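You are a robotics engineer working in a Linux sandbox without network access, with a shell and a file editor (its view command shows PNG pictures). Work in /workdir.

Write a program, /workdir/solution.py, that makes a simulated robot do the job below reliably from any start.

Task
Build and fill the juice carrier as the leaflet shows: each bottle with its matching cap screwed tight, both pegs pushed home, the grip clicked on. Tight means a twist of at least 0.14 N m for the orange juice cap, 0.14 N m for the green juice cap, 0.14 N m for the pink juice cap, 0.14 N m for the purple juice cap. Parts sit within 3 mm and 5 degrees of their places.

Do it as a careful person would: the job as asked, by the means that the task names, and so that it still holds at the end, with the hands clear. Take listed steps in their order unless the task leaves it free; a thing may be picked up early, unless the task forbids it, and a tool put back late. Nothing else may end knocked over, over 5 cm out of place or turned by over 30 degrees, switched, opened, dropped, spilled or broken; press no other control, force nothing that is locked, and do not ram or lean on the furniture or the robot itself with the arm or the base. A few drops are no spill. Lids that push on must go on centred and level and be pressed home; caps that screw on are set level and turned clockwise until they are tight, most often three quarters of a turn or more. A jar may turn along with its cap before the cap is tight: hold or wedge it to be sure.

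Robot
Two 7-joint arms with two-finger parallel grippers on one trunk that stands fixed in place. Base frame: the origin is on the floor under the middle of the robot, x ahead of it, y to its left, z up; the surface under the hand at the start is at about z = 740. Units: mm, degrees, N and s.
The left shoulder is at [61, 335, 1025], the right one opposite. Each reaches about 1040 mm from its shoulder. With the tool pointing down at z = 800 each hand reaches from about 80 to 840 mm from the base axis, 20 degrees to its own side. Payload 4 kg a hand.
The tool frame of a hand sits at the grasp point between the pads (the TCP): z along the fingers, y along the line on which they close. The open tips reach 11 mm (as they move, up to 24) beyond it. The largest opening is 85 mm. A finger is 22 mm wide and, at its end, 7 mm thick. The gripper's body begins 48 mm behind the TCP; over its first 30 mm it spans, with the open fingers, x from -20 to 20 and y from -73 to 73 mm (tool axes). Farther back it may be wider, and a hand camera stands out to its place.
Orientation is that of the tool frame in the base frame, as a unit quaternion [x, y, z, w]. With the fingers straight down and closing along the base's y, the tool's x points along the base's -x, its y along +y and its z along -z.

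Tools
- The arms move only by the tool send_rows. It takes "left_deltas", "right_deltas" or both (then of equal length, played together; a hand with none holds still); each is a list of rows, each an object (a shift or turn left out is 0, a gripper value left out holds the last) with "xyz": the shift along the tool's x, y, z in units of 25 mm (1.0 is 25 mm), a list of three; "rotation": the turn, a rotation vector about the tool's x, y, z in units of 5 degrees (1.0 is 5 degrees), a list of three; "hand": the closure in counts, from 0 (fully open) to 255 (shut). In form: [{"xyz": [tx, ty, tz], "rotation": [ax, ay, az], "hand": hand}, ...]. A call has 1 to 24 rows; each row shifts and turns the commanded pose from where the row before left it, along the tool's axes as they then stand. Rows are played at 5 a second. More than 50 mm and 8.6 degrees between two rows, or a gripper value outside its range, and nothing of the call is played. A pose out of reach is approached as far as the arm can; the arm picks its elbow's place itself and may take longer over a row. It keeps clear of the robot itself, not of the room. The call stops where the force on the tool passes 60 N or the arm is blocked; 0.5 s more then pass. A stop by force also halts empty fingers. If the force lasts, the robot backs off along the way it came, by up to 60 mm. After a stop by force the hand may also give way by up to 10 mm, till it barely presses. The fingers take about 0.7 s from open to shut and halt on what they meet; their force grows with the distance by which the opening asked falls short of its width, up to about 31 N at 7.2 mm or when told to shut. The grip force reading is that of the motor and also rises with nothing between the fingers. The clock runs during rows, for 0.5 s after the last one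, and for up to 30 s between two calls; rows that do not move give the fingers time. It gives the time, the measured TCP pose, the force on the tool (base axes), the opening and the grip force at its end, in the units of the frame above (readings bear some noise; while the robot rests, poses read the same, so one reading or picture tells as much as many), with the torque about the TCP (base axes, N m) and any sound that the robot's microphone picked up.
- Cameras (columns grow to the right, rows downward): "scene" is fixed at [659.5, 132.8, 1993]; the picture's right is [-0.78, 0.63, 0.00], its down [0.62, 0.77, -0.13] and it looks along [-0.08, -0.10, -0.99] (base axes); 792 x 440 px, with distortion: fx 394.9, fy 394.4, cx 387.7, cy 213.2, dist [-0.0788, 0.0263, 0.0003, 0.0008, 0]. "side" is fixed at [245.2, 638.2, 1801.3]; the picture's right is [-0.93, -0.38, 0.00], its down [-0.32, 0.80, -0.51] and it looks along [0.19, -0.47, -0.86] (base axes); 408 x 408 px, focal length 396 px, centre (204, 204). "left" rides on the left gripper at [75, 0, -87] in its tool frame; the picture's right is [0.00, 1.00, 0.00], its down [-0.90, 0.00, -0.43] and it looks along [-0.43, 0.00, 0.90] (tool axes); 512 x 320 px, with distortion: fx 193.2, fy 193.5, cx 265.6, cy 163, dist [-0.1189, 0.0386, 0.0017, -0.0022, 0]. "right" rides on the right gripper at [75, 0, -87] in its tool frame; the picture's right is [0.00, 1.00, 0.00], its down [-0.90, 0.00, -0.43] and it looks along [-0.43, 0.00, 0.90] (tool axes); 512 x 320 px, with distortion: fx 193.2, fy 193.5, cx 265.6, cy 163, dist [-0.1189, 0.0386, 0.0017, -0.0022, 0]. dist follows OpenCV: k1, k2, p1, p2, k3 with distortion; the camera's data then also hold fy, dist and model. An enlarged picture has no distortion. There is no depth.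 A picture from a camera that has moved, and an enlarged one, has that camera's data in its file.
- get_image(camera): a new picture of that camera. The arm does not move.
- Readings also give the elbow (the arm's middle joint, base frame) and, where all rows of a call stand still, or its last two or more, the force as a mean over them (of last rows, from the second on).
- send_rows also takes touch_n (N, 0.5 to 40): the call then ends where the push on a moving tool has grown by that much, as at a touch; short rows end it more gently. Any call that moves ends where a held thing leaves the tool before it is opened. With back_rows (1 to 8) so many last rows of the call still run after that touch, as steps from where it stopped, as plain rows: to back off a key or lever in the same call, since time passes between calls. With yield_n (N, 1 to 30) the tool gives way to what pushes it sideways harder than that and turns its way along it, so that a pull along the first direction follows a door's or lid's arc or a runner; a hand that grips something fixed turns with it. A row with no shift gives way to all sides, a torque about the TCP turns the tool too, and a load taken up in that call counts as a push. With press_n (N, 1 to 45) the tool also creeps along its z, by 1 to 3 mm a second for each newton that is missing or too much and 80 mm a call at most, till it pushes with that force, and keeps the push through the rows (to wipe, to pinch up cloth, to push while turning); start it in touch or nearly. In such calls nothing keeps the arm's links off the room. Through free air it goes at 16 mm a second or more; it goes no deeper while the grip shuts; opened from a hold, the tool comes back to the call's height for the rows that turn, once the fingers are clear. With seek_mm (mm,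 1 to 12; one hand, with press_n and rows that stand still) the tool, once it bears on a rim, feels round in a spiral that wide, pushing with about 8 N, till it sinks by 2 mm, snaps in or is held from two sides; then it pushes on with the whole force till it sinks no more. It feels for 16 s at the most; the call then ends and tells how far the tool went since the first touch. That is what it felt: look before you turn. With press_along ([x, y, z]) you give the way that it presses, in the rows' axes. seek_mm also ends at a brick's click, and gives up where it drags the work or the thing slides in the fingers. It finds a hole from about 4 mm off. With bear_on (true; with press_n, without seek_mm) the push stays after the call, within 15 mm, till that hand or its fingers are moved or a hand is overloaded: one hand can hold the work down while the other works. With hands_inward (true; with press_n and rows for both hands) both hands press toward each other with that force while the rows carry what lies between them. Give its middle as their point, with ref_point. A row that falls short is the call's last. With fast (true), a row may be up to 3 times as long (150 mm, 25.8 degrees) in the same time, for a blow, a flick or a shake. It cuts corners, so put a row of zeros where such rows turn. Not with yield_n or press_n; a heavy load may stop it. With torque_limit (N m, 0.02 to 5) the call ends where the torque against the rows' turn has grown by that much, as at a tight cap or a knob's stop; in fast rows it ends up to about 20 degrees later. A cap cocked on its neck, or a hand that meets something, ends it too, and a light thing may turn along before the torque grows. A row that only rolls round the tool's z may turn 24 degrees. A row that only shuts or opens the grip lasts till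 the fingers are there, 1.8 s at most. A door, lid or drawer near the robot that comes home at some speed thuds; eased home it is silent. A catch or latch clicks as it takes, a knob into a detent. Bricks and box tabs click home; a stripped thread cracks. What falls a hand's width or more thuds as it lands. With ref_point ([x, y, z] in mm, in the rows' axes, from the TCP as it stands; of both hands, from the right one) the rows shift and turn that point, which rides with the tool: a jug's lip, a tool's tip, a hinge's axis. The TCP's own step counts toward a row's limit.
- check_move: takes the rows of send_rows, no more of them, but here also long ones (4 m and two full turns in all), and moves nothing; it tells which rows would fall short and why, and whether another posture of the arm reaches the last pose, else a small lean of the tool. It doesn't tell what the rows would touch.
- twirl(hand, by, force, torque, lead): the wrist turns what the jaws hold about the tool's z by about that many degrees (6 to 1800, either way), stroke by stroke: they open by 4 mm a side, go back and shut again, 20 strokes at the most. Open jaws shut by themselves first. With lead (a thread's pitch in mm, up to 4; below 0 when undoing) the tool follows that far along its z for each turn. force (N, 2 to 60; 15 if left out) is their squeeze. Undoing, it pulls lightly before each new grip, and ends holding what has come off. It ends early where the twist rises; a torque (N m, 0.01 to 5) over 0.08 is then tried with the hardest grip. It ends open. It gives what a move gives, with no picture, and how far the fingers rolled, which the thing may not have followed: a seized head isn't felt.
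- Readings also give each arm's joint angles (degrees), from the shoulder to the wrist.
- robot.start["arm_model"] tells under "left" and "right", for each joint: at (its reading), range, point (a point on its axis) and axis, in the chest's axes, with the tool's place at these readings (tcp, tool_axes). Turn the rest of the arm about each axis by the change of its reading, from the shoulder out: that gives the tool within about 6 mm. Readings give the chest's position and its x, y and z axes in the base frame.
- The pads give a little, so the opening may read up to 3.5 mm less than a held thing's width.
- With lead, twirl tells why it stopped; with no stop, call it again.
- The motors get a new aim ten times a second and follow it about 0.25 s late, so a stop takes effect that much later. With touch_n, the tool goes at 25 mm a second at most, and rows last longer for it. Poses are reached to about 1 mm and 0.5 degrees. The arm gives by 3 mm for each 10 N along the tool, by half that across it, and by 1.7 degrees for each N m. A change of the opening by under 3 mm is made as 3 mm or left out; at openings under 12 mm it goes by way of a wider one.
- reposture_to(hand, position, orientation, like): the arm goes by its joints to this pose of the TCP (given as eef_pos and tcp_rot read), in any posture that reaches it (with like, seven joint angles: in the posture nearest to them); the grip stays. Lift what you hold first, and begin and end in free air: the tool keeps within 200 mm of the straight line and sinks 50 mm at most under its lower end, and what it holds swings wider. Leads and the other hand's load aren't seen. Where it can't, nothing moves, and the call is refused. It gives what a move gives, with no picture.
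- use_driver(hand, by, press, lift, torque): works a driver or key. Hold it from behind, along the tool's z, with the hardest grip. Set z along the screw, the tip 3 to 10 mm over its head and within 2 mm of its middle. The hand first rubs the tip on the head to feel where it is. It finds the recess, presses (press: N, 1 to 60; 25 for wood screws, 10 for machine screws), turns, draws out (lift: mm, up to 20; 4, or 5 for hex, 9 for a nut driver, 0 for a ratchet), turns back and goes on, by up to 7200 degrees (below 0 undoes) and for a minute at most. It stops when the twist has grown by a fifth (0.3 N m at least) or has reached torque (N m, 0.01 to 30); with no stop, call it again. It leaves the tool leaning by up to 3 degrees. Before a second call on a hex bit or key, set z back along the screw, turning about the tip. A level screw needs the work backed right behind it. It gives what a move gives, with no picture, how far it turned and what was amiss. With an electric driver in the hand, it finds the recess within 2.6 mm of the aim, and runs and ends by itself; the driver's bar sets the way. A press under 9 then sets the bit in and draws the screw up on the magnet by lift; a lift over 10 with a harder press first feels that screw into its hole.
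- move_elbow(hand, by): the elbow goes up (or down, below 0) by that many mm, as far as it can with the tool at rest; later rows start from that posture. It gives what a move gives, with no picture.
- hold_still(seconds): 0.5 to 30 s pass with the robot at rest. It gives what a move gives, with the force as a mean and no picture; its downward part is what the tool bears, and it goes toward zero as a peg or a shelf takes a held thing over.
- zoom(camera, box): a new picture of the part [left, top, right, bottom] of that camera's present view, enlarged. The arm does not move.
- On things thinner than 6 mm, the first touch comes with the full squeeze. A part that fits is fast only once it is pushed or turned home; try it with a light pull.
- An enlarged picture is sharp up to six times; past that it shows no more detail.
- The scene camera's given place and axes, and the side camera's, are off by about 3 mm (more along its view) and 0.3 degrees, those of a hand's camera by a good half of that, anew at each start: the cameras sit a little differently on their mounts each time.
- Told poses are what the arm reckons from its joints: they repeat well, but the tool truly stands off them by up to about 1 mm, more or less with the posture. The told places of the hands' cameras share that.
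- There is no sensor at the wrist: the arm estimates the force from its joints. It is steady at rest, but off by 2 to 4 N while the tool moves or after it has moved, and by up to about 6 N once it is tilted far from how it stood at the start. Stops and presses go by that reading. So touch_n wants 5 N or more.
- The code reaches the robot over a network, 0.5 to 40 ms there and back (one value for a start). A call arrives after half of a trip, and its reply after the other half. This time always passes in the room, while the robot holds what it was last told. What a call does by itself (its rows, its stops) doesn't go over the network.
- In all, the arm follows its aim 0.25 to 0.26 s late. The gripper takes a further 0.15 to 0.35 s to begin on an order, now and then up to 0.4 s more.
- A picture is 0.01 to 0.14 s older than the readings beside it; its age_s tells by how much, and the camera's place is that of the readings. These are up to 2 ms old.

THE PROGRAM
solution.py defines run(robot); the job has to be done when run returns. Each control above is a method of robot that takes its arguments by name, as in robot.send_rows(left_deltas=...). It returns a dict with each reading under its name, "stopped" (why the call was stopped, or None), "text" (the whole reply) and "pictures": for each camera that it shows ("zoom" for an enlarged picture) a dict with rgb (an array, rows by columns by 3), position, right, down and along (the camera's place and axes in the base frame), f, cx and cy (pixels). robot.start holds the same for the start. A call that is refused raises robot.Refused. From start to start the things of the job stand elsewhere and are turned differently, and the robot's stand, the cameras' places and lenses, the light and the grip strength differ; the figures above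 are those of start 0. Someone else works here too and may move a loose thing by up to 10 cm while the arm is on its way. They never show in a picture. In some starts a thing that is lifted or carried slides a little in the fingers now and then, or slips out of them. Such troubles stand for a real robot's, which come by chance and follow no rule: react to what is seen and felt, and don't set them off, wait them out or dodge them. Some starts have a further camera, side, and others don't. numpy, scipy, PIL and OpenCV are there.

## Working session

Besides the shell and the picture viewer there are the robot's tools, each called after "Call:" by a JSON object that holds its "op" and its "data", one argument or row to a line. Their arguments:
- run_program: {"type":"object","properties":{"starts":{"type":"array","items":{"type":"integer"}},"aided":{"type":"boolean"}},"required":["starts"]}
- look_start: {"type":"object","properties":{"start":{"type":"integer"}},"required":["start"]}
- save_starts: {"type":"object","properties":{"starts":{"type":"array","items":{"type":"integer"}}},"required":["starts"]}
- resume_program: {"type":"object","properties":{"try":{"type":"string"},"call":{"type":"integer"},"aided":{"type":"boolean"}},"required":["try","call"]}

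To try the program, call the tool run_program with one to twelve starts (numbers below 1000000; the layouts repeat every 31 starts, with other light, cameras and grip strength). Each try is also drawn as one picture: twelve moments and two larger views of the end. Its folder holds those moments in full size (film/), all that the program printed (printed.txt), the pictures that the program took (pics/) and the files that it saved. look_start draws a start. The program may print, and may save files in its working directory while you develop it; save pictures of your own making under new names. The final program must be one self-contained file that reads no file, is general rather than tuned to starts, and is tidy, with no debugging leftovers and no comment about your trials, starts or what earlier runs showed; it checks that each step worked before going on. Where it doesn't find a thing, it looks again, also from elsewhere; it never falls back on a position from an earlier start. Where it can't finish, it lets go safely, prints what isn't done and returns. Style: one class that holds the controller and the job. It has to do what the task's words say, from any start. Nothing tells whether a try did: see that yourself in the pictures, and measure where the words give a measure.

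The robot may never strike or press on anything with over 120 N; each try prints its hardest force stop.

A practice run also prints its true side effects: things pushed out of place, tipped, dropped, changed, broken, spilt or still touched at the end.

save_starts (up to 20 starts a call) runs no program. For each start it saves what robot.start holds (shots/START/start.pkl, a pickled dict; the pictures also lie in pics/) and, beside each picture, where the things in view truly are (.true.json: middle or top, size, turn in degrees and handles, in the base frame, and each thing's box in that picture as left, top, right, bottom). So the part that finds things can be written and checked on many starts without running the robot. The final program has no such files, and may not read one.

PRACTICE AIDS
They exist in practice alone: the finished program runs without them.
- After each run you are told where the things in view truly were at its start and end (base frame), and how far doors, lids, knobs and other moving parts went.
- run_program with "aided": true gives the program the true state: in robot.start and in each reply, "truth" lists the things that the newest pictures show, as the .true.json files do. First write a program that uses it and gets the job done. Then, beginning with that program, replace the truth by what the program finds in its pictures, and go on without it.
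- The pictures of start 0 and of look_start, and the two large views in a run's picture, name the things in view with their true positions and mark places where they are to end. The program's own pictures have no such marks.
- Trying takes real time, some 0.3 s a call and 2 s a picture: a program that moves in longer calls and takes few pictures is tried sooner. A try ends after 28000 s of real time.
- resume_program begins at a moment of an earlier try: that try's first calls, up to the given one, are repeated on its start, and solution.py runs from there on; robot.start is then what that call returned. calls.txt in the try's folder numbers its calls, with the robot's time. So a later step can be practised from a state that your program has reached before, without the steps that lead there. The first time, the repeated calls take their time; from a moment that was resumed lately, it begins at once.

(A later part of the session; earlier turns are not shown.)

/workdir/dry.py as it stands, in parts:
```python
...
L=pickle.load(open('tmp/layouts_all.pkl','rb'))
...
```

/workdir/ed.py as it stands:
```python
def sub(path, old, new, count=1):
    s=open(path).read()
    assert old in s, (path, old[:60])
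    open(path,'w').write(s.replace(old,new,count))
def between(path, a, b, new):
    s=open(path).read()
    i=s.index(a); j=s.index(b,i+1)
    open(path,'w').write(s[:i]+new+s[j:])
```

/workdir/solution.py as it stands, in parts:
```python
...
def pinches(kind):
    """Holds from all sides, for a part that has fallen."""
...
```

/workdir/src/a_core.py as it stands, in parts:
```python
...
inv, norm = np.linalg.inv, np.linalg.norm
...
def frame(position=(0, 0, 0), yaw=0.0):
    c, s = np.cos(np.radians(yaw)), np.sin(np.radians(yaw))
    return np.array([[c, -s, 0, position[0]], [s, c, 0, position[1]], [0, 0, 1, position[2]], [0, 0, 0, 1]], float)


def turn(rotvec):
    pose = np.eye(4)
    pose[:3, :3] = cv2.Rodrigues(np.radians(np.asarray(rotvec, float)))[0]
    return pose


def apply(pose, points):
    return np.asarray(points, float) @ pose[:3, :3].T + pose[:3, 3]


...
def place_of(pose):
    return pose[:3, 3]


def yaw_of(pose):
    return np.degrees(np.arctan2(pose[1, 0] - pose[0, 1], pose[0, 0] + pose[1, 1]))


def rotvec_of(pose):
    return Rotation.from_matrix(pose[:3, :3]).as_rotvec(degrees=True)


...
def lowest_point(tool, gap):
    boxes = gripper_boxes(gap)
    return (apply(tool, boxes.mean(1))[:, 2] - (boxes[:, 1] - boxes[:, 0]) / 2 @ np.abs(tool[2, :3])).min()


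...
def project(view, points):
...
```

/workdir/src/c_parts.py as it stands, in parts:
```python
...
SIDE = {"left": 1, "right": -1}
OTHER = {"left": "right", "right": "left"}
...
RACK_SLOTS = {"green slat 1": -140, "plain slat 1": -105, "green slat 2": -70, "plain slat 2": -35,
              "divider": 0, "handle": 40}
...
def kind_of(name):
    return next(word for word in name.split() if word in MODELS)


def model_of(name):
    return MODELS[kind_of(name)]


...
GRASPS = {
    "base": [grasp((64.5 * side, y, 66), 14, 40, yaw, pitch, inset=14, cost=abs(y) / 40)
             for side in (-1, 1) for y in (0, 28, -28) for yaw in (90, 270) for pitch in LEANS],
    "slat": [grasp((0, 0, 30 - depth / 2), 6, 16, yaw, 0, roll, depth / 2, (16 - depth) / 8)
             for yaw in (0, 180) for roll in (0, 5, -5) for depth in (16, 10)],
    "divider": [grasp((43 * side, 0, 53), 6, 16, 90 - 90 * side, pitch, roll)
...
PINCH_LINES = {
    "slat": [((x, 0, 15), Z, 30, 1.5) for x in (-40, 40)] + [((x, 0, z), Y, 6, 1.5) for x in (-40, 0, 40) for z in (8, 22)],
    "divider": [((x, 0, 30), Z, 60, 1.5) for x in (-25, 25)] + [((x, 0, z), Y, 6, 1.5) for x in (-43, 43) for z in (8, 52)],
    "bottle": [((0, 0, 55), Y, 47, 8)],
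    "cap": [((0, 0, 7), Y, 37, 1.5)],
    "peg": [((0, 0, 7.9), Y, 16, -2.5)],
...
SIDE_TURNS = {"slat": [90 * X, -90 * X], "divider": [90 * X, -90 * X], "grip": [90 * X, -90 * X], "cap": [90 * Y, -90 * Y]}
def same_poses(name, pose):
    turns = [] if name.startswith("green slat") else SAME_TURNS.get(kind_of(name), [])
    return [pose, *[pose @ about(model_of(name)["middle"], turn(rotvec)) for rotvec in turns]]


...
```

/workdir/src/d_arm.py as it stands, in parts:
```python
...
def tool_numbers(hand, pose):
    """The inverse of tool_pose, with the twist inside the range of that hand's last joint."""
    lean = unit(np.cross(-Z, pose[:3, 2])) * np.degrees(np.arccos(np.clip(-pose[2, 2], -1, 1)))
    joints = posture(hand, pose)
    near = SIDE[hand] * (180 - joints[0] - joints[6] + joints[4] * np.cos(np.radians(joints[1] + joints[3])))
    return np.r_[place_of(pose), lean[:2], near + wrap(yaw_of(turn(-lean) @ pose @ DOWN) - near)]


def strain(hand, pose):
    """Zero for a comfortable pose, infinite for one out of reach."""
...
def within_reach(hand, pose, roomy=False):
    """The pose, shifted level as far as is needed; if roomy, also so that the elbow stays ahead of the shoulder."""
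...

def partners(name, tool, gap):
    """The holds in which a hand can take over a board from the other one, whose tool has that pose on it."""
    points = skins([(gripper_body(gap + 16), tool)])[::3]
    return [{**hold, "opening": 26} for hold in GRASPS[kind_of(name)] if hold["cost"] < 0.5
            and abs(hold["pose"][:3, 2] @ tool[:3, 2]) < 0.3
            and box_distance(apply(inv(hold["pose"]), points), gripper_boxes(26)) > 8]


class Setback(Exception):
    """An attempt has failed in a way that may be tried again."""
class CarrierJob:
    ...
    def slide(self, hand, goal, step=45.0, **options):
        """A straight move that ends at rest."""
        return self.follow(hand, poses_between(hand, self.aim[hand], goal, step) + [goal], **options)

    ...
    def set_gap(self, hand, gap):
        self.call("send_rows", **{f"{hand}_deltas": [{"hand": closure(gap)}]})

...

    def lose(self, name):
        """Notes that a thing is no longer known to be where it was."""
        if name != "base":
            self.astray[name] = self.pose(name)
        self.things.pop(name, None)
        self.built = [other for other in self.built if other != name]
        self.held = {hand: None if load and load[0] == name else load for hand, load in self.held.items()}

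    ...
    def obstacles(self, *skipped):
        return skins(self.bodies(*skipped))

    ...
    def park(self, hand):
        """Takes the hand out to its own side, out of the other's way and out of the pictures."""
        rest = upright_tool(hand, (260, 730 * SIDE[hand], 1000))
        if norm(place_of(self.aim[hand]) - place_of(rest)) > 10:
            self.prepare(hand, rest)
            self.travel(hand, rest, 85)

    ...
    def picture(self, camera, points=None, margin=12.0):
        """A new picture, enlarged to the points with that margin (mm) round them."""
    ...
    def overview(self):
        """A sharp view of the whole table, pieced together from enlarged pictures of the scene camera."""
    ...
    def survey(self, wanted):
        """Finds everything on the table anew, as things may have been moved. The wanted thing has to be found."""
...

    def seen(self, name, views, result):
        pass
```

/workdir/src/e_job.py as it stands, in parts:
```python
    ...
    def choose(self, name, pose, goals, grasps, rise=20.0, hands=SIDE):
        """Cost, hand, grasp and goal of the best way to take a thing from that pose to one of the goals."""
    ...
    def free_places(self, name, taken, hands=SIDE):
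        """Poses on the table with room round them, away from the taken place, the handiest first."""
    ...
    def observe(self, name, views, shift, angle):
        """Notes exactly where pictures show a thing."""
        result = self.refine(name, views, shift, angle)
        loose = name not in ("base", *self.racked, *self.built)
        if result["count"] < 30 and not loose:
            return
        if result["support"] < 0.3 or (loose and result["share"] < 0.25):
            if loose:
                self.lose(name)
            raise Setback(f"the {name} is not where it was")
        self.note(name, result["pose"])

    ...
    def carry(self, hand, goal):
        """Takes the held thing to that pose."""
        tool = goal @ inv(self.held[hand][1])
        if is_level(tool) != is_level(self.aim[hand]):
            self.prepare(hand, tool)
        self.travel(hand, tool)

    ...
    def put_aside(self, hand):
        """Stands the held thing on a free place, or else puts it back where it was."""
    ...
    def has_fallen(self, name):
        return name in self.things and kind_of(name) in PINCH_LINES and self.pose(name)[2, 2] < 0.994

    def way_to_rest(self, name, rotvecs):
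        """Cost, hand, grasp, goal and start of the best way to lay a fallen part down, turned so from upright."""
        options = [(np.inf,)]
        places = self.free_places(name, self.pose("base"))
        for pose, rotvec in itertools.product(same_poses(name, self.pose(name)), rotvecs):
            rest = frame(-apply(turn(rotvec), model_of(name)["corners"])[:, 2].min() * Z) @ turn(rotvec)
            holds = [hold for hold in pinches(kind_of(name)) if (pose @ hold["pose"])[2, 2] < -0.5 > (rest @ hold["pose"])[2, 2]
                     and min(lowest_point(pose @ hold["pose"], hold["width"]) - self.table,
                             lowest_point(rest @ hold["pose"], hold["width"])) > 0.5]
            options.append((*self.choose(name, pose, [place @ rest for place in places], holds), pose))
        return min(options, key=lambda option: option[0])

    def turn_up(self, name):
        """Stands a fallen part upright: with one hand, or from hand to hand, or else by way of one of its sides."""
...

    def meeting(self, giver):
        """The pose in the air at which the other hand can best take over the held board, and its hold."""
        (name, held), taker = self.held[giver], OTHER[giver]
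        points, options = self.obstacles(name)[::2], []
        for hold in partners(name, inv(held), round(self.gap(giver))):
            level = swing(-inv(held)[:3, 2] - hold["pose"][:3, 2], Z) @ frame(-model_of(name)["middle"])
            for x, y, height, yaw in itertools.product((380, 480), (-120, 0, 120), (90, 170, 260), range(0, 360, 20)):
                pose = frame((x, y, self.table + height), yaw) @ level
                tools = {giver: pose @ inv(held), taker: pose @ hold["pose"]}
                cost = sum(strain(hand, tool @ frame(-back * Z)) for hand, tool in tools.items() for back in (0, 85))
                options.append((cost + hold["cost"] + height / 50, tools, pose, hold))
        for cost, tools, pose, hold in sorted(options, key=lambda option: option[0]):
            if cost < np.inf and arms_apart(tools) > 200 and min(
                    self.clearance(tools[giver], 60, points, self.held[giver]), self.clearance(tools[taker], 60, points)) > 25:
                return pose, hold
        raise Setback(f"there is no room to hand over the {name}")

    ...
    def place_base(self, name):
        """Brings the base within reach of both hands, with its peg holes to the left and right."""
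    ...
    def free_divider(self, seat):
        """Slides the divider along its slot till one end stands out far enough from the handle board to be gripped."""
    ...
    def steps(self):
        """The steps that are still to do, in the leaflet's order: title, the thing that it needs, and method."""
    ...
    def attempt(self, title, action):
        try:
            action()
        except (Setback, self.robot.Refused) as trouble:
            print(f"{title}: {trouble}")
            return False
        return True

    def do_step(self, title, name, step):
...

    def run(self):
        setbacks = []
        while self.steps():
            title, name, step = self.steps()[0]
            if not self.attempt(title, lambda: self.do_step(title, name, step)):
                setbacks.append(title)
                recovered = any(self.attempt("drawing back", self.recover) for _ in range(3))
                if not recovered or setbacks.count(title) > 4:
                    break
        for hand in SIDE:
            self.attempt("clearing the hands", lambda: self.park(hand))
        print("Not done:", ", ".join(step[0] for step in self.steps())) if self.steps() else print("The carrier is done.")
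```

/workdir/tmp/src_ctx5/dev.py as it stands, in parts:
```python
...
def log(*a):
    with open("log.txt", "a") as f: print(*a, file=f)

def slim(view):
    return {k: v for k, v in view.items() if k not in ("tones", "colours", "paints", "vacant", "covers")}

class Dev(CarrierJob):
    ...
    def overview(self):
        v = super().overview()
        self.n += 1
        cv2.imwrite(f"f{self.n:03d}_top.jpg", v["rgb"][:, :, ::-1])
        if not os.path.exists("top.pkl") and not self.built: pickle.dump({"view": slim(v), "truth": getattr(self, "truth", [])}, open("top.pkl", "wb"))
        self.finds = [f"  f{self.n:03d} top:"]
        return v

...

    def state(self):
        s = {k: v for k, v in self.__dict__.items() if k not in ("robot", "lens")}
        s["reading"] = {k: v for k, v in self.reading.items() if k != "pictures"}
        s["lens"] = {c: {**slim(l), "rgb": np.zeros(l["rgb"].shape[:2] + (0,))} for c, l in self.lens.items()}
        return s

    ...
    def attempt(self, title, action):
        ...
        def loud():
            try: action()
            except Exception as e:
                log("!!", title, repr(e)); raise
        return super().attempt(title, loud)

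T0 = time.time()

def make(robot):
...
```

```bash
cd /workdir; cat > tmp/e1.py <<'EOF'
from ed import *
A,B,C,D,E='src/a_core.py','src/b_find.py','src/c_parts.py','src/d_arm.py','src/e_job.py'
sub(E,'''        return name in self.things and kind_of(name) in PINCH_LINES and self.pose(name)[2, 2] < 0.994
''','''        return self.is_loose(name) and kind_of(name) in PINCH_LINES and self.pose(name)[2, 2] < 0.994
''')
sub(D,"    def lose(self",'''    def is_loose(self, name):
        return name in self.things and name not in ("base", *self.racked, *self.built)

    def lose(self''')
sub(E,'''        loose = name not in ("base", *self.racked, *self.built)
''','''        loose = self.is_loose(name)
''')
between(E,"    def run(self)",'        print("Not done',"""    def run(self):
        setbacks = []
        while self.steps():
            title, name, step = self.steps()[0]
            if not self.attempt(title, lambda: self.do_step(title, name, step)):
                setbacks.append(title)
                recovered = any(self.attempt("drawing back", self.recover) for _ in range(3))
                if not recovered or setbacks.count(title) > 5:
                    break
                if self.is_loose(name):
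                    self.lose(name)
        for hand in SIDE:
            self.attempt("clearing the hands", lambda: self.park(hand))
""")
V='src/dev.py'
between(V,"    def seen(self","    def state(self)",'''    def picture(self, camera, *a, **k):
        v = super().picture(camera, *a, **k)
        if camera in SIDE:
            v["grippers"] = [((round(self.gap(camera)), 16), self.tool(camera)), ((round(self.gap(OTHER[camera])),), self.tool(OTHER[camera]))]
        return v

    def draw(self, name, views, res):
        ims = []
        for view in views:
            im = cv2.resize(view["rgb"], None, fx=2, fy=2, interpolation=cv2.INTER_CUBIC).copy()
            for v, P, uv, n, w in res["matches"] if res else []:
                if v is view:
                    q = project(view, apply(res["pose"], P))
                    for a, b, nn, ww in zip(q, uv, n, w):
                        ok = abs((a - b) @ nn) < 1 and ww > 0.01
                        cv2.circle(im, tuple(int(round(t * 16)) for t in (a + 0.5) * 2 - 0.5), 18, (0, 255, 255) if ok else (255, 0, 0), -1, cv2.LINE_AA, 4)
            ims.append(cv2.resize(im, (1024, 640)))
        self.n += 1
        cv2.imwrite(f"f{self.n:03d}_{name.replace(' ', '_')}.jpg", np.hstack(ims)[:, :, ::-1])

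    def dump(self, **k):
        with open(f"f{self.n:03d}.pkl", "wb") as f:
            pickle.dump({**k, "views": [slim(v) for v in k["views"]], "things": dict(self.things), "held": dict(self.held), "tools": {h: self.tool(h) for h in SIDE}, "gaps": {h: self.gap(h) for h in SIDE}}, f)

    def hunted(self, name, views, spot, res):
        if views: self.draw("hunt " + name, views, res)
        self.dump(name=name, views=views, spot=spot, new=res and res["pose"], truth=getattr(self, "truth", []))
        log(f"  f{self.n:03d} HUNT {name} at {spot.round()} views {len(views)}:", res and f"sup {res['support']:.2f}/{res['count']} col {res['share']:.2f} mid {apply(res['pose'], model_of(name)['middle']).round(1)} up {res['pose'][2, :3].round(2)}", f"cpu {time.process_time():.0f}")

    def seen(self, name, views, res):
        self.draw(name, views, res)
        old = self.pose(name)
        self.dump(name=name, views=views, old=old, new=res["pose"])
        who = traceback.extract_stack()[-2].name
        who = traceback.extract_stack()[-4].name if who == "refine" else who
        c = frame(model_of(name)["middle"])
        d = inv(old @ c) @ res["pose"] @ c
        if who == "check_load":
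            t = self.tool(next(h for h in SIDE if self.held[h] and self.held[h][0] == name)) @ frame(16 * Z)
            d = inv(t) @ res["pose"] @ inv(old) @ t
        log(f"  f{self.n:03d} {who}{len(views)} {name}: sup {res['support']:.2f}/{res['count']} col {res.get('share', -1):.2f} at {place_of(res['pose']).round(1)} {yaw_of(res['pose']):.1f} d {place_of(d).round(1)} {rotvec_of(d).round(1)}")

''')
sub(V,'if k not in ("robot", "lens")}','if k not in ("robot", "lens", "top", "tiles")}\n        s["top"], s["tiles"] = None, {}')
sub(V,'''        v = super().overview()
''','''        c = self.ncalls
        v = super().overview()
''')
sub(V,'''self.finds = [f"  f{self.n:03d} top:"]''','''self.finds = [f"  f{self.n:03d} top({self.ncalls - c}):"]''')
sub(V,'''            except Exception as e:
                log("!!", title, repr(e)); raise''','''            except Exception as e:
                log("!!", title, repr(e))
                if not isinstance(e, (Setback, self.robot.Refused)):
                    log(traceback.format_exc()); raise Setback("BUG " + repr(e))
                raise''')
EOF
python3 tmp/e1.py && ./build.sh dev.py x.py && cat > dry3.py <<'EOF'
from dry import *
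class D3(Dry):
    def gap(s,h): return s.gaps[h]
    def tool(s,h): return s.aim[h]
    def take(s,hand,name,hold):
        s.held[hand]=(name,inv(hold['pose'])); s.gaps={hand:hold['width']}; s.aim[hand]=s.things.pop(name)@hold['pose']
        s.log.append(f"take {hand} c{s.last[0]:.1f} {tool_numbers(hand,s.aim[hand]).round()} low {lowest_point(s.aim[hand],hold['width'])-740:.1f}")
    def hand_over(s,giver):
        pose,hold=s.meeting(giver); name,h=s.held[giver]; o=OTHER[giver]
        s.log.append(f"meet {tool_numbers(giver,pose@inv(h)).round()} {strain(giver,pose@inv(h)):.1f} {tool_numbers(o,pose@hold['pose']).round()} {strain(o,pose@hold['pose']):.1f}")
        s.held={giver:None,o:(name,inv(hold['pose']))}; s.aim[o]=pose@hold['pose']; s.gaps={o:6}
    def set_down(s,hand,goal):
        s.things[s.held[hand][0]]=goal; s.log.append(f"down {place_of(goal).round()} {strain(hand,goal@inv(s.held[hand][1])):.1f}"); s.held[hand]=None
    def relocate(s,name,hand,hold,goal):
        s.log.append(f"rel {hand} c{hold['cost']:.1f} {tool_numbers(hand,s.things[name]@hold['pose']).round()} {strain(hand,s.things[name]@hold['pose']):.1f} > {tool_numbers(hand,goal@hold['pose']).round()} {strain(hand,goal@hold['pose']):.1f}"); s.things[name]=goal
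rng=np.random.default_rng(int(sys.argv[1]))
for name,rv in [('green slat 1',90*X),('plain slat 1',-90*X),('divider',90*X),('divider',180*X),('pink bottle',90*X),('pink cap',180*X),('pink cap',90*X),('peg 1',90*Y),('grip',90*X),('grip',180*X),('grip',90*Y)]:
    j=D3(L[int(sys.argv[1])]); j.place_base('base'); j.log=[]; j.origin=None
    j.racked=[n for n in j.racked if n!=name]; m=model_of(name)
    pts=cKDTree(j.obstacles(name)[:,:2])
    while True:
        p=rng.uniform((330,-400),(720,400))
        if pts.query(p)[0]>norm(m['bounds'][1]-m['middle'])+5: break
    P=frame((*p,0),rng.uniform(0,360))@turn(rv)@frame(-m['middle'],0); P=frame((740-apply(P,m['corners'])[:,2].min())*Z)@P
    j.things[name]=max(same_poses(name,P),key=lambda q:q[2,2]); t=time.time()
    try:
        for _ in range(3):
            if j.has_fallen(name): j.turn_up(name)
    except Setback as e: j.log.append('!! '+str(e))
    print(name,rv,p.round(),f"{time.time()-t:.0f}s",*j.log,sep='\n    ' if 0 else ' | ',flush=True)
EOF
python3 dry3.py 0
```

```text
ok 0.7
green slat 1 | [90.  0.  0.] | [ 578. -184.] | 4s | take right c2.4 [ 532. -196.  763.   -0.   -0. -165.] low -0.5 | meet [392.  72. 924.  22. -39. -60.] 0.8 [394. 128. 926. -22.  39. 120.] 0.0 | down [480. 450. 740.] 0.0
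plain slat 1 | [-90.  -0.  -0.] | [336. 251.] | 2s | take right c1.8 [302. 271. 763.  -0.  -0. -31.] low -0.5 | meet [ 340. -134.  924.   45.   -0. -360.] 2.3 [ 380. -104.  926.  -45.    0.  180.] 0.0 | down [ 330. -250.  740.] 0.0
divider | [90.  0.  0.] | [ 341. -301.] | 7s | take left c1.5 [ 353. -279.  758.    0.    0.   61.] low -0.5 | meet [377. 147. 921. -22.  39. 120.] 0.0 [377.  69. 938.  23. -39. -60.] 0.4 | down [330. 250. 740.] 0.0
divider | [180.   0.   0.] | [480. 398.] | 0s | !! there is no way to pick up the divider
pink bottle | [90.  0.  0.] | [598. -89.] | 0s | !! there is no way to pick up the pink bottle
pink cap | [180.   0.   0.] | [611.  20.] | 2s | rel left c3.1 [610.  17. 769.  28. -12.  67.] 0.0 > [ 343. -217.  762.  -30.   52.   30.] 0.6 | rel left c2.4 [ 310. -237.  771.   15.  -26.   30.] 3.5 > [ 505. -412.  763.  -60.    0.   90.] 0.1
pink cap | [90.  0.  0.] | [519. 312.] | 0s | rel left c2.4 [513. 297. 771.  27. -12.  66.] 0.0 > [630. 463. 763. -60.   0.  90.] 1.2
peg 1 | [ 0. 90.  0.] | [ 573. -333.] | 0s | rel right c3.5 [ 582. -349.  768.   39.   22. -240.] 0.0 > [ 630. -469.  767.   45.   -0.  -90.] 0.7
grip | [90.  0.  0.] | [ 420. -358.] | 1s | rel left c3.5 [ 427. -349.  761.  -37.   25.  236.] 0.6 > [ 480. -438.  762.  -45.   -0.   90.] 0.3
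grip | [180.   0.   0.] | [ 556. -161.] | 1s | rel right c3.5 [ 564. -165.  764.   14.   26. -208.] 0.0 > [ 582. -179.  757.   52.   30.  -60.] 1.0 | rel right c0.0 [ 575. -166.  755.   -0.   -0.  -60.] 0.0 > [ 580. -390.  755.   -0.    0.  -90.] 0.0 | rel right c3.5 [ 580. -382.  763.  -30.    0.  -90.] 0.0 > [ 630. -464.  758.   60.    0.  -90.] 1.2
grip | [ 0. 90.  0.] | [408. 354.] | 0s | rel left c0.9 [395. 368. 784. -34. -30. 311.] 2.3 > [530. 456. 769. -45.   0.  90.] 1.4
```

```bash
cd /workdir; python3 - <<'EOF'
from solution import *
hs=pinches('bottle')
print(sorted({(round(np.degrees(np.arctan2(h['pose'][0,2],h['pose'][2,2]))),round(h['cost'],1)) for h in hs}))
EOF
python3 dry3.py 1 | grep -E 'bottle|!!' | cut -c1-250;  python3 dry3.py 2 | grep -E 'bottle|!!'| cut -c1-250
```

```text
[(-165, 0.0), (-165, 0.9), (-150, 0.0), (-150, 0.9), (-135, 0.0), (-135, 0.9), (-120, 0.0), (-120, 0.9), (-105, 0.0), (-105, 0.9), (-90, 0.0), (-90, 0.9), (-75, 0.0), (-75, 0.9), (-60, 0.0), (-60, 0.9), (-45, 0.0), (-45, 0.9), (-15, 0.0), (-15, 0.9), (0, 0.0), (0, 0.9), (15, 0.0), (15, 0.9), (45, 0.0), (45, 0.9), (60, 0.0), (60, 0.9), (75, 0.0), (75, 0.9), (90, 0.0), (90, 0.9), (105, 0.0), (105, 0.9), (120, 0.0), (120, 0.9), (135, 0.0), (135, 0.9), (150, 0.0), (150, 0.9), (165, 0.0), (165, 0.9), (180, 0.0), (180, 0.9)]
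divider | [180.   0.   0.] | [ 507. -293.] | 0s | !! there is no way to pick up the divider
pink bottle | [90.  0.  0.] | [ 409. -190.] | 0s | rel left c0.0 [ 410. -190.  770.    0.  -30.    0.] 0.4 > [ 483. -295.  799.  -52.   30.   60.] 0.1
divider | [180.   0.   0.] | [ 414. -319.] | 0s | !! there is no way to pick up the divider
pink bottle | [90.  0.  0.] | [604. -35.] | 0s | rel left c0.0 [603. -36. 769.  36. -27.  53.] 0.0 > [680.  80. 800. -45.   0.  90.] 0.1
```

```bash
cd /workdir; cat > tmp/e1.py <<'EOF'
from ed import *
A,B,C,D,E='src/a_core.py','src/b_find.py','src/c_parts.py','src/d_arm.py','src/e_job.py'
between(E,"    def way_to_rest(","    def meeting(",'''    def way_to_rest(self, name, rest):
        """Cost, hand, grasp, goal and start of the best way to lay a fallen part on a free place, turned like that pose."""
        rest = frame(-place_of(rest)) @ rest
        rest = frame(-apply(rest, model_of(name)["corners"])[:, 2].min() * Z) @ rest
        goals, options = [place @ rest for place in self.free_places(name, self.pose("base"))], []
        holds = [hold for hold in pinches(kind_of(name)) if from_above(frame(self.table * Z) @ rest, hold, self.table)]
        for pose in same_poses(name, self.pose(name)):
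            options.append((*self.choose(name, pose, goals, [hold for hold in holds if from_above(pose, hold, self.table)]), pose))
        return min(options, key=lambda option: option[0])

    def turn_up(self, name):
        """Stands a fallen part upright, with one hand or from hand to hand; or else lays it down so that it can be."""
        pose = self.pose(name)
        rests = [(0, np.eye(4)), *[(25, turn(rotvec)) for rotvec in SIDE_TURNS.get(kind_of(name), [])], (50, pose)]
        options = [(way[0] + extra, *way[1:]) for extra, rest in rests for way in [self.way_to_rest(name, rest)]]
        if name in RACK_SLOTS:
            holds = [hold for hold in pinches(kind_of(name)) if hold["width"] > 6 and from_above(pose, hold, self.table)
                     and partners(name, hold["pose"], hold["width"])]
            cost, hand, hold, _ = self.choose(name, pose, [pose], holds)
            options.append((cost / 2 + 15, hand, hold, None, pose))
        cost, hand, hold, goal, self.things[name] = min(options, key=lambda option: option[0])
        if goal is not None or cost == np.inf:
            self.relocate(name, hand, hold, goal)
        else:
            self.take(hand, name, hold)
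            self.hand_over(hand)
            self.put_aside(OTHER[hand])

''')
sub(D,"def partners(",'''def from_above(pose, hold, table):
    """Whether the hand comes from above and stays over the table in that hold on a thing with that pose."""
    tool = pose @ hold["pose"]
    return tool[2, 2] < -0.49 and lowest_point(tool, hold["width"]) > table + 0.4


def partners(''')
EOF
python3 tmp/e1.py; cat > src/x.py <<'EOF'


class Dropper(Dev):
    def drop(self, name, height, tilt, rng):
        self.survey(name)
        if name == "divider" and name in self.racked: self.free_divider(frame(12 * Z, 90))
        places = self.free_places(name, self.pose("base"))
        goals = [frame(height * Z) @ p @ turn(tilt) for p in places]
        _, hand, hold, goal = self.choose(name, self.pose(name), goals, GRASPS[kind_of(name)])
        if hand is None: raise Setback("cannot drop")
        self.take(hand, name, hold, 30)
        self.carry(hand, goal)
        log("   DROP", name, place_of(goal).round())
        self.lose(name)
        self.set_gap(hand, 70)
        self.slide(hand, within_reach(hand, self.aim[hand] @ frame(-40 * Z)))

    def test(self, plan):
        rng = np.random.default_rng(0)
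        self.attempt("base", lambda: self.do_step("placing the base", "base", self.place_base))
        for name, height, tilt in plan:
            self.attempt("drop " + name, lambda: self.drop(name, height, tilt, rng))
            for _ in range(2):
                if self.attempt("right " + name, lambda: self.do_step(name, name, lambda n: None)): break
                self.attempt("recover", self.recover)
                if self.is_loose(name): self.lose(name)
        self.survey("base")


def run(robot):
    print(os.getcwd())
    if np.allclose(robot.start["left_eef_pos"], [446.6, 108.3, 1033.2], atol=0.5):
        Dropper(robot).test([("green slat 1", 30, 25 * X), ("pink cap", 70, 50 * X), ("pink bottle", 40, 30 * X), ("plain slat 1", 50, -25 * X),
                             ("grip", 50, 45 * X), ("divider", 30, 20 * X), ("peg 1", 60, 40 * Y), ("green cap", 90, 60 * Y)])
    else:
        make(robot).run()
EOF
./build.sh dev.py x.py; python3 dry3.py 0 | cut -c1-200; python3 dry.py 0 1 2 3 4 5 6 | cut -c1-330
```

```text
ok 0.6
green slat 1 | [90.  0.  0.] | [ 578. -184.] | 3s | take right c3.1 [ 532. -196.  765.   -0.   -0. -165.] low 1.5 | meet [390.  71. 925.  22. -39. -60.] 0.8 [394. 128. 926. -22.  39. 120.] 0.0 | down 
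plain slat 1 | [-90.  -0.  -0.] | [336. 251.] | 1s | take right c2.5 [302. 271. 765.  -0.  -0. -31.] low 1.5 | meet [ 340. -135.  925.   45.   -0. -360.] 2.3 [ 380. -104.  926.  -45.    0.  180.] 0.0 
divider | [90.  0.  0.] | [ 341. -301.] | 4s | take left c2.2 [ 353. -279.  760.    0.    0.   61.] low 1.5 | meet [378. 148. 922. -22.  39. 120.] 0.0 [377.  69. 938.  23. -39. -60.] 0.4 | down [330. 
divider | [180.   0.   0.] | [480. 398.] | 4s | rel left c0.0 [437. 403. 808.  -0.   0. 173.] 0.0 > [437. 430. 808.  -0.   0. 173.] 0.0 | rel left c0.0 [437. 430. 808.  -0.   0. 173.] 0.0 > [437. 430.
0 <orange bottle l 0 [533, 94]>[555, 175]> <base l 0 [422, -170]>[440, 0]> pl1:l1 pl2:l4 gr1:l0 gr2:l0 push:l2 did:l2 pub:r0 pib:r0 orb:l0 grb:l0 puc:r0 pic:r0 orc:r0 grc:r0 hah:l4L pe1:l1 (b0,0,c30 l0) <peg 2 l 0 [521, 269]>[455, 250]> pe2:r1 (b0,0,c30 l0) grg:l0 3s
1 <base l 0 [598, 33]>[440, -20]> pl1:l1 pl2:l4 gr1:l0 gr2:l0 push:r0 did:l2 pub:r1 pib:r0 orb:r0 grb:r0 puc:r0 pic:r0 orc:r0 <green cap r 1 [804, -157]>[580, -225]> grc:r0 hah:l4L <peg 1 l 0 [648, 339]>[580, 400]> pe1:l1 (b0,0,c30 l0) <peg 2 r 1 [428, 109]>[330, 175]> pe2:r2 (b0,0,c30 l0) grg:r0 5s
2 <base l 0 [706, 108]>[400, 0]> pl1:l1 pl2:l4 gr1:l0 gr2:l0 push:r0 did:l2 pub:r0 pib:r0 orb:r0 grb:l0 puc:r0 pic:l0 orc:r0 grc:r0 hah:l8L <peg 1 l 0 [782, 474]>[555, 500]> pe1:l1 (b0,0,c30 l0) pe2:r1 (b0,0,c30 l0) grg:l1 3s
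3 <green cap l 0 [417, -37]>[455, -200]> <base l 0 [641, 118]>[420, 60]> pl1:l1 pl2:l4 gr1:l0 gr2:l0 push:l1 did:l1 pub:r0 pib:r0 orb:l0 grb:l0 puc:r0 pic:r0 <orange cap r 0 [734, -75]>[555, -150]> orc:r0 grc:l0 hah:l10L <peg 1 l 0 [628, 407]>[455, 325]> pe1:r3 (b0,0,c30 l0) pe2:l1 (b0,0,c30 l0) grg:l1 4s
4 <base l 0 [619, 48]>[400, 20]> pl1:l1 pl2:l4 gr1:l0 gr2:l0 push:r0 did:l1 pub:r0 pib:l1 orb:r0 grb:l0 puc:l0 pic:r0 orc:r1 grc:r0 hah:r8L pe1:l1 (b0,0,c30 l0) <peg 2 l 0 [819, 333]>[655, 75]> pe2:r1 (b0,0,c30 l0) grg:l0 3s
5 <base l 0 [496, -42]>[460, -40]> pl1:l1 pl2:l4 gr1:l0 gr2:l0 push:r0 did:r1 pub:r0 pib:l0 orb:l0 grb:r0 puc:r0 pic:r0 orc:r0 grc:r0 hah:r2L pe1:l8 (b0,0,c30 l0) <peg 2 l 7 [942, 111]>[680, 50]> pe2:r1 (b0,0,c30 l0) grg:l0 3s
6 <base l 0 [519, -15]>[440, 0]> pl1:l1 pl2:l4 gr1:l0 gr2:l0 push:l0 did:r1 pub:r0 pib:l0 orb:l0 grb:r0 puc:r0 pic:r1 <orange cap r 0 [785, -329]>[580, -325]> orc:r0 <green cap r 1 [823, -403]>[580, -375]> grc:r0 hah:l4L <peg 1 l 2 [871, 304]>[455, 300]> pe1:r1 (b0,0,c30 l0) pe2:l2 (b0,0,c30 l0) grg:l0 4sTraceback (most recent call last):
  File "/workdir/dry3.py", line 28, in <module>
    if j.has_fallen(name): j.turn_up(name)
                           ~~~~~~~~~^^^^^^
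  File "/workdir/solution.py", line 1549, in turn_up
    self.relocate(name, hand, hold, goal)
    ~~~~~~~~~~~~~^^^^^^^^^^^^^^^^^^^^^^^^
  File "/workdir/dry3.py", line 15, in relocate
    s.log.append(f"rel {hand} c{hold['cost']:.1f} {tool_numbers(hand,s.things[name]@hold['pose']).round()} {strain(hand,s.things[name]@hold['pose']):.1f} > {tool_numbers(hand,goal@hold['pose']).round()} {strain(hand,goal@hold['pose']):.1f}"); s.things[name]=goal
                                ~~~~^^^^^^^^
TypeError: 'NoneType' object is not subscriptable
```

Call:
{"op": "run_program", "data": {
  "starts": [0,6],
  "aided": true
}}

```text
start 0: the program ran to its end; ended at 900 s after 426 calls; force stops 0; side effects: cr guava cap on the floor; picture: runs/034_start0/film.png
truly, at the start (base frame, mm): carrier base middle [422.0, -170.0, 779.0], turned -35.0 degrees; plain slat middle [633.0, 298.0, 767.0], turned -101.0 degrees; green slat middle [598.0, 304.0, 767.0], turned -101.0 degrees; plain slat middle [702.0, 284.0, 767.0], turned -101.0 degrees; green slat middle [667.0, 291.0, 767.0], turned -101.0 degrees; cross divider middle [736.0, 278.0, 782.0], turned -101.0 degrees; handle board middle [775.0, 270.0, 844.0], turned -101.0 degrees; locking peg middle [556.0, 567.0, 748.0], turned 132.0 degrees; locking peg middle [511.0, 270.0, 748.0], turned -5.0 degrees; mango juice bottle middle [533.0, 94.0, 799.0], turned -21.0 degrees; lime juice bottle middle [693.0, 60.0, 799.0], turned -17.0 degrees; guava juice bottle middle [769.0, -467.0, 799.0], turned 80.0 degrees; grape juice bottle middle [690.0, -120.0, 799.0], turned 160.0 degrees; orange juice cap middle [571.0, -277.0, 747.0], turned -49.0 degrees; green juice cap middle [694.0, -192.0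, 747.0], turned 100.0 degrees; pink juice cap middle [697.0, -333.0, 747.0], turned 83.0 degrees
truly, at the end (base frame, mm): carrier base middle [443.0, 1.0, 779.0], turned 108.0 degrees; plain slat middle [480.0, 427.0, 755.0], turned 0.0 degrees; green slat middle [406.0, 250.0, 755.0], turned -30.0 degrees; plain slat middle [701.0, 284.0, 767.0], turned -101.0 degrees; green slat middle [667.0, 291.0, 767.0], turned -101.0 degrees; cross divider middle [481.0, -475.0, 770.0], turned -60.0 degrees; handle board middle [775.0, 270.0, 844.0], turned -101.0 degrees; locking peg middle [543.0, 522.0, 748.0], turned 134.0 degrees; locking peg middle [511.0, 270.0, 748.0], turned -5.0 degrees; mango juice bottle middle [553.0, 173.0, 799.0], turned -30.0 degrees; lime juice bottle middle [693.0, 60.0, 799.0], turned -17.0 degrees; guava juice bottle middle [655.0, -375.0, 799.0], turned 180.0 degrees; grape juice bottle middle [690.0, -120.0, 799.0], turned 160.0 degrees; orange juice cap middle [571.0, -277.0, 747.0], turned -49.0 degrees; green juice cap middle [581.0, -175.0, 747.0], turned -17.0 degrees; pink juice cap middle [1060.0, -887.0, 7.0], turned -1.0 degrees
/workdir/runs/034_start0

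start 6: the program ran to its end; ended at 1581 s after 754 calls; force stops 0; side effects: none; picture: runs/034_start6/film.png
truly, at the start (base frame, mm): carrier base middle [518.0, -21.0, 779.0], turned -121.0 degrees; plain slat middle [588.0, 221.0, 767.0], turned -120.0 degrees; green slat middle [557.0, 239.0, 767.0], turned -120.0 degrees; plain slat middle [648.0, 186.0, 767.0], turned -120.0 degrees; green slat middle [618.0, 204.0, 767.0], turned -120.0 degrees; cross divider middle [679.0, 169.0, 782.0], turned -120.0 degrees; handle board middle [713.0, 149.0, 844.0], turned -120.0 degrees; locking peg middle [865.0, 305.0, 748.0], turned -74.0 degrees; locking peg middle [758.0, 391.0, 748.0], turned -158.0 degrees; mango juice bottle middle [709.0, 10.0, 799.0], turned 35.0 degrees; lime juice bottle middle [699.0, -143.0, 799.0], turned 48.0 degrees; guava juice bottle middle [427.0, -188.0, 799.0], turned -56.0 degrees; grape juice bottle middle [571.0, -362.0, 799.0], turned -7.0 degrees; orange juice cap middle [783.0, -334.0, 747.0], turned 58.0 degrees; green juice cap middle [821.0, -409.0, 747.0], turned -172.0 degrees; pink juice cap middle [762.0, -265.0, 747.0], turned 173.0 degrees
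truly, at the end (base frame, mm): carrier base middle [448.0, 1.0, 779.0], turned -89.0 degrees; plain slat middle [386.0, -1.0, 767.0], turned 92.0 degrees; green slat middle [386.0, -2.0, 797.0], turned 92.0 degrees; plain slat middle [511.0, 2.0, 767.0], turned 91.0 degrees; green slat middle [511.0, 2.0, 797.0], turned 91.0 degrees; cross divider middle [448.0, 0.0, 782.0], turned -178.0 degrees; handle board middle [448.0, 1.0, 844.0], turned -89.0 degrees; locking peg middle [450.0, -70.0, 800.0], turned -89.0 degrees; locking peg middle [447.0, 71.0, 799.0], turned 92.0 degrees; mango juice bottle middle [484.0, -31.0, 811.0], turned 0.0 degrees; lime juice bottle middle [481.0, 33.0, 811.0], turned 90.0 degrees; guava juice bottle middle [414.0, 31.0, 811.0], turned 0.0 degrees; grape juice bottle middle [416.0, -32.0, 811.0], turned 90.0 degrees; orange juice cap middle [484.0, -31.0, 865.0], turned 30.0 degrees; green juice cap middle [481.0, 33.0, 865.0], turned -143.0 degrees; pink juice cap middle [414.0, 31.0, 865.0], turned 172.0 degrees
/workdir/runs/034_start6
peg 1: there is no way to take the peg 1
The carrier is done.
```

```bash
cd /workdir
cat runs/034_start0/printed.txt | head -20; grep -E '^==|^!!|HUNT|DROP|truth|take|shut|TOUCH|check_load' runs/034_start0/log.txt | cut -c1-210
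```

```text
/workdir/runs/034_start0
== base call 0 clock 0.0 real 0 cpu 1
   take orange bottle left [530.  94. 866.  -0.   0.  69.] [27. 39.  0. 85. -0. 56. 83.]
   [22] shut left 28.1 [-1.1 -0.2  0.7]
  f004 check_load1 orange bottle: sup 0.65/144 col -1.00 at [555.  175.9 759.6] 59.7 d [0.1 0.  1. ] [-0.1 -0.2  0.1]
  truth: mango juice bottle (553, 173, 799, -30, 0)
   take base left [ 367. -133.  818.   -0.    0.   55.] [57. 47.  0. 80. -0. 54. 68.]
   [42] shut left 14.1 [-1.6  0.6  0.9]
  f007 check_load1 base: sup 0.85/595 col -1.00 at [440.8   1.1 759. ] -72.1 d [ 0.2 -0.5  0.9] [-0.5  0.3  0.2]
== drop green slat 1 call 65 clock 127.7 real 111 cpu 12
  truth: carrier base (443, 1, 779, 108, 0)
   take green slat 1 left [597. 307. 790.  -0.  -0.  79.] [ 3. 47.  0. 86. -0. 47. 98.]
   [77] shut left 6.1 [-0.7 -0.7  1.2]
   DROP green slat 1 [480. 450. 770.]
== right green slat 1 call 81 clock 158.2 real 140 cpu 16
  f023 HUNT green slat 1 at [494. 463. 760.] views 3: sup 0.78/642 col 0.89 mid [477.3 466.9 742.5] up [ 0.    1.   -0.01] cpu 25
  truth: green slat (477, 468, 743, 2, 90)
   take green slat 1 left [517. 469. 765.   0.  -0. 182.] [-16.  44.   0. 100.   0.  36.  14.]
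   [98] shut left 30.0 [-0.8  0.7  0.8]
  f025 check_load2 green slat 1: sup 0.80/262 col -1.00 at [380.8 130.  900.1] -0.4 d [-0.4 -0.7 -0.7] [0.2 0.4 0.3]
   [108] shut right 6.1 [-0.9 -2.6  3.1]
  f026 check_load1 green slat 1: sup 0.89/83 col -1.00 at [405.3 249.5 759.6] 150.1 d [0.  0.1 0.7] [ 0.   0.  -0.1]
== drop pink cap call 119 clock 239.4 real 232 cpu 29
  truth: green slat (406, 250, 755, -30, 0)
   take pink cap right [ 694. -333.  765.   -0.    0. -240.] [  0.  60.   0.  61.   0.  59. -60.]
   [133] shut right 36.9 [ 0.1 -1.9  0.2]
   DROP pink cap [ 580. -400.  810.]
== right pink cap call 137 clock 270.9 real 262 cpu 32
  f030 HUNT pink cap at [ 597. -423.  760.] views 3: sup 0.61/358 col 0.82 mid [ 596.1 -429.7  747.5] up [ 0. -0. -1.] cpu 40
  truth: pink juice cap (596, -430, 747, -29, 180)
   take pink cap right [ 595. -438.  766.   45.   -6. -278.] [-32.  64.   0.  72. -43.  72. -42.]
   [155] shut right 36.5 [-0.7 -2.6  2.8]
  f032 check_load1 pink cap: sup 0.80/109 col -1.00 at [ 630.4 -474.8  777.3] -89.8 d [ 0.1 -0.1  0.4] [-0.   0.6  0. ]
   take pink cap right [ 630. -449.  766.  -45.    0.  -90.] [10. 62.  0. 77. 51. 63. 46.]
   [168] shut right 36.9 [ 0.6  1.6 -3.7]
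  f034 check_load1 pink cap: sup 0.93/44 col -1.00 at [ 630.5 -499.7  761. ] -120.0 d [ 1.   0.1 -0.5] [ 0.   1.3 -0. ]
   [173] stopped in row 5 (right hand): TOUCH; the commanded pose now lies on the row's line, as fa [] 
== drop pink bottle call 175 clock 348.3 real 344 cpu 47
  truth: pink juice cap (631, -501, 747, 158, 0)
   take pink bottle right [ 763. -465.  865.  -10.  -11. -221.] [ -7.  56.   0.  53.  10.  60. -38.]
   [184] shut right 28.9 [ 0.4 -0.5 -0.2]
   DROP pink bottle [ 580. -400.  780.]
== right pink bottle call 188 clock 374.9 real 371 cpu 51
  f038 HUNT pink bottle at [ 606. -460.  760.] views 3: sup 0.69/535 col 0.79 mid [ 631.4 -485.7  764.7] up [-1.   -0.01 -0.01] cpu 59
  truth: guava juice bottle (631, -485, 764, 40, 90); pink juice cap (1060, -887, 7, -1, 180)
   take pink bottle right [ 631. -486.  770.   23.   19. -230.] [-22.  80.   0.  22. -14. 105. -28.]
   [205] shut right 46.4 [-1.7 -1.7  1.1]
  f040 check_load1 pink bottle: sup 0.55/163 col -1.00 at [ 655.5 -375.9  759.1] 90.0 d [-1.1 -0.3  0.6] [-0.1 -1.1 -0.3]
== drop plain slat 1 call 213 clock 424.9 real 419 cpu 60
  truth: guava juice bottle (655, -375, 799, 180, 0)
   take plain slat 1 left [633. 298. 796.  -0.   0.  79.] [ 4. 50.  0. 77. -0. 53. 98.]
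   [226] shut left 6.1 [-1.7  0.5  2. ]
   DROP plain slat 1 [480. 425. 790.]
== right plain slat 1 call 230 clock 455.2 real 446 cpu 64
  f044 HUNT plain slat 1 at [489. 426. 760.] views 3: sup 0.85/615 col 1.00 mid [480.  426.6 754.5] up [ 0.    0.01 -1.  ] cpu 72
  truth: plain slat (480, 427, 755, 0, 0)
== drop grip call 242 clock 475.2 real 469 cpu 72
   take grip left [648. 138. 772.   0.  -0. 140.] [19. 57.  0. 65.  0. 57. 22.]
   [250] shut left 17.9 [-2.  -0.1  1.5]
   DROP grip [655. 150. 790.]
== right grip call 254 clock 508.5 real 495 cpu 76
  f048 HUNT grip at [673. 160. 760.] views 3: sup 0.89/409 col 0.85 mid [659.1 152.1 750.1] up [ 0.   -0.01  1.  ] cpu 84
== drop divider call 269 clock 535.5 real 520 cpu 84
   take divider left [719. 192. 822.  10.  -2. 259.] [ 17.  63.   0.  43.  10.  75. -99.]
   [286] shut left 6.1 [-1.4  1.4  1.7]
   DROP divider [680. 475. 770.]
== right divider call 290 clock 584.8 real 561 cpu 89
  f053 HUNT divider at [684. 486. 760.] views 3: sup 0.82/785 col 0.99 mid [677.5 500.1 742.8] up [ 0.   -1.   -0.01] cpu 97
  truth: cross divider (678, 501, 743, 146, 90)
   take divider left [657. 514. 760.  -0.   0. 146.] [-17.  59.   0.  65.   0.  56.  51.]
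   [308] shut left 60.0 [-1.8 -0.7  1.1]
  f055 check_load2 divider: sup 0.79/311 col -1.00 at [ 361.5 -109.2  888.2] -120.5 d [-0.6 -0.3  0.1] [0.4 0.3 0.2]
   [322] shut right 6.1 [-1.1 -0.2  0.8]
  f056 check_load1 divider: sup 0.89/124 col -1.00 at [ 480.9 -474.7  759.1] 120.2 d [-0.  -0.   0.5] [-0. -0.  0.]
== drop peg 1 call 335 clock 702.2 real 689 cpu 103
  truth: cross divider (481, -475, 770, -60, 0)
   take peg 1 left [538. 584. 769. -21. -18. 311.] [-43.  51.   0.  90. -40.  47. -58.]
   [346] shut left 16.0 [-1.3 -0.5  0.9]
   DROP peg 1 [530. 575. 800.]
== right peg 1 call 350 clock 726.1 real 712 cpu 106
  f060 HUNT peg 1 at [536. 524. 760.] views 3: sup 0.65/234 col 0.88 mid [542.6 521.4 747.9] up [-0.01  0.04 -1.  ] cpu 112
  truth: locking peg (543, 522, 748, 134, 90)
== drop green cap call 359 clock 746.3 real 731 cpu 112
   take green cap right [ 691. -192.  765.   -0.    0. -120.] [13. 62.  0. 57.  0. 61. 47.]
   [367] shut right 36.5 [ 0.7 -0.3 -0.2]
   DROP green cap [ 580. -175.  830.]
== right green cap call 372 clock 779.0 real 760 cpu 115
  f064 HUNT green cap at [ 497. -301.  760.] views 3: sup 0.64/358 col 0.97 mid [ 499.  -305.2  747.1] up [ 0. -0. -1.] cpu 123
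   take green cap left [ 496. -305.  767.   -4.  -30.   -7.] [ 66.  70.   0.  44.  32.  53. 104.]
   [393] shut left 36.9 [-2.2 -0.8  2.6]
  f066 check_load1 green cap: sup 0.80/123 col -1.00 at [ 557.  -350.2  779.1] -90.0 d [ 0.1 -0.3  1.1] [-0.  -0.3 -0. ]
   take green cap right [ 555. -376.  766.   45.   -0. -270.] [-28.  60.   0.  82. -42.  69. -35.]
   [411] shut right 36.9 [-1.4 -2.3  1.6]
  f068 check_load1 green cap: sup 1.00/44 col -1.00 at [ 580.9 -175.   761. ] 119.4 d [ 0.  -0.1 -0.1] [0. 0. 0.]
  truth: green juice cap (581, -175, 747, -17, 0)
```

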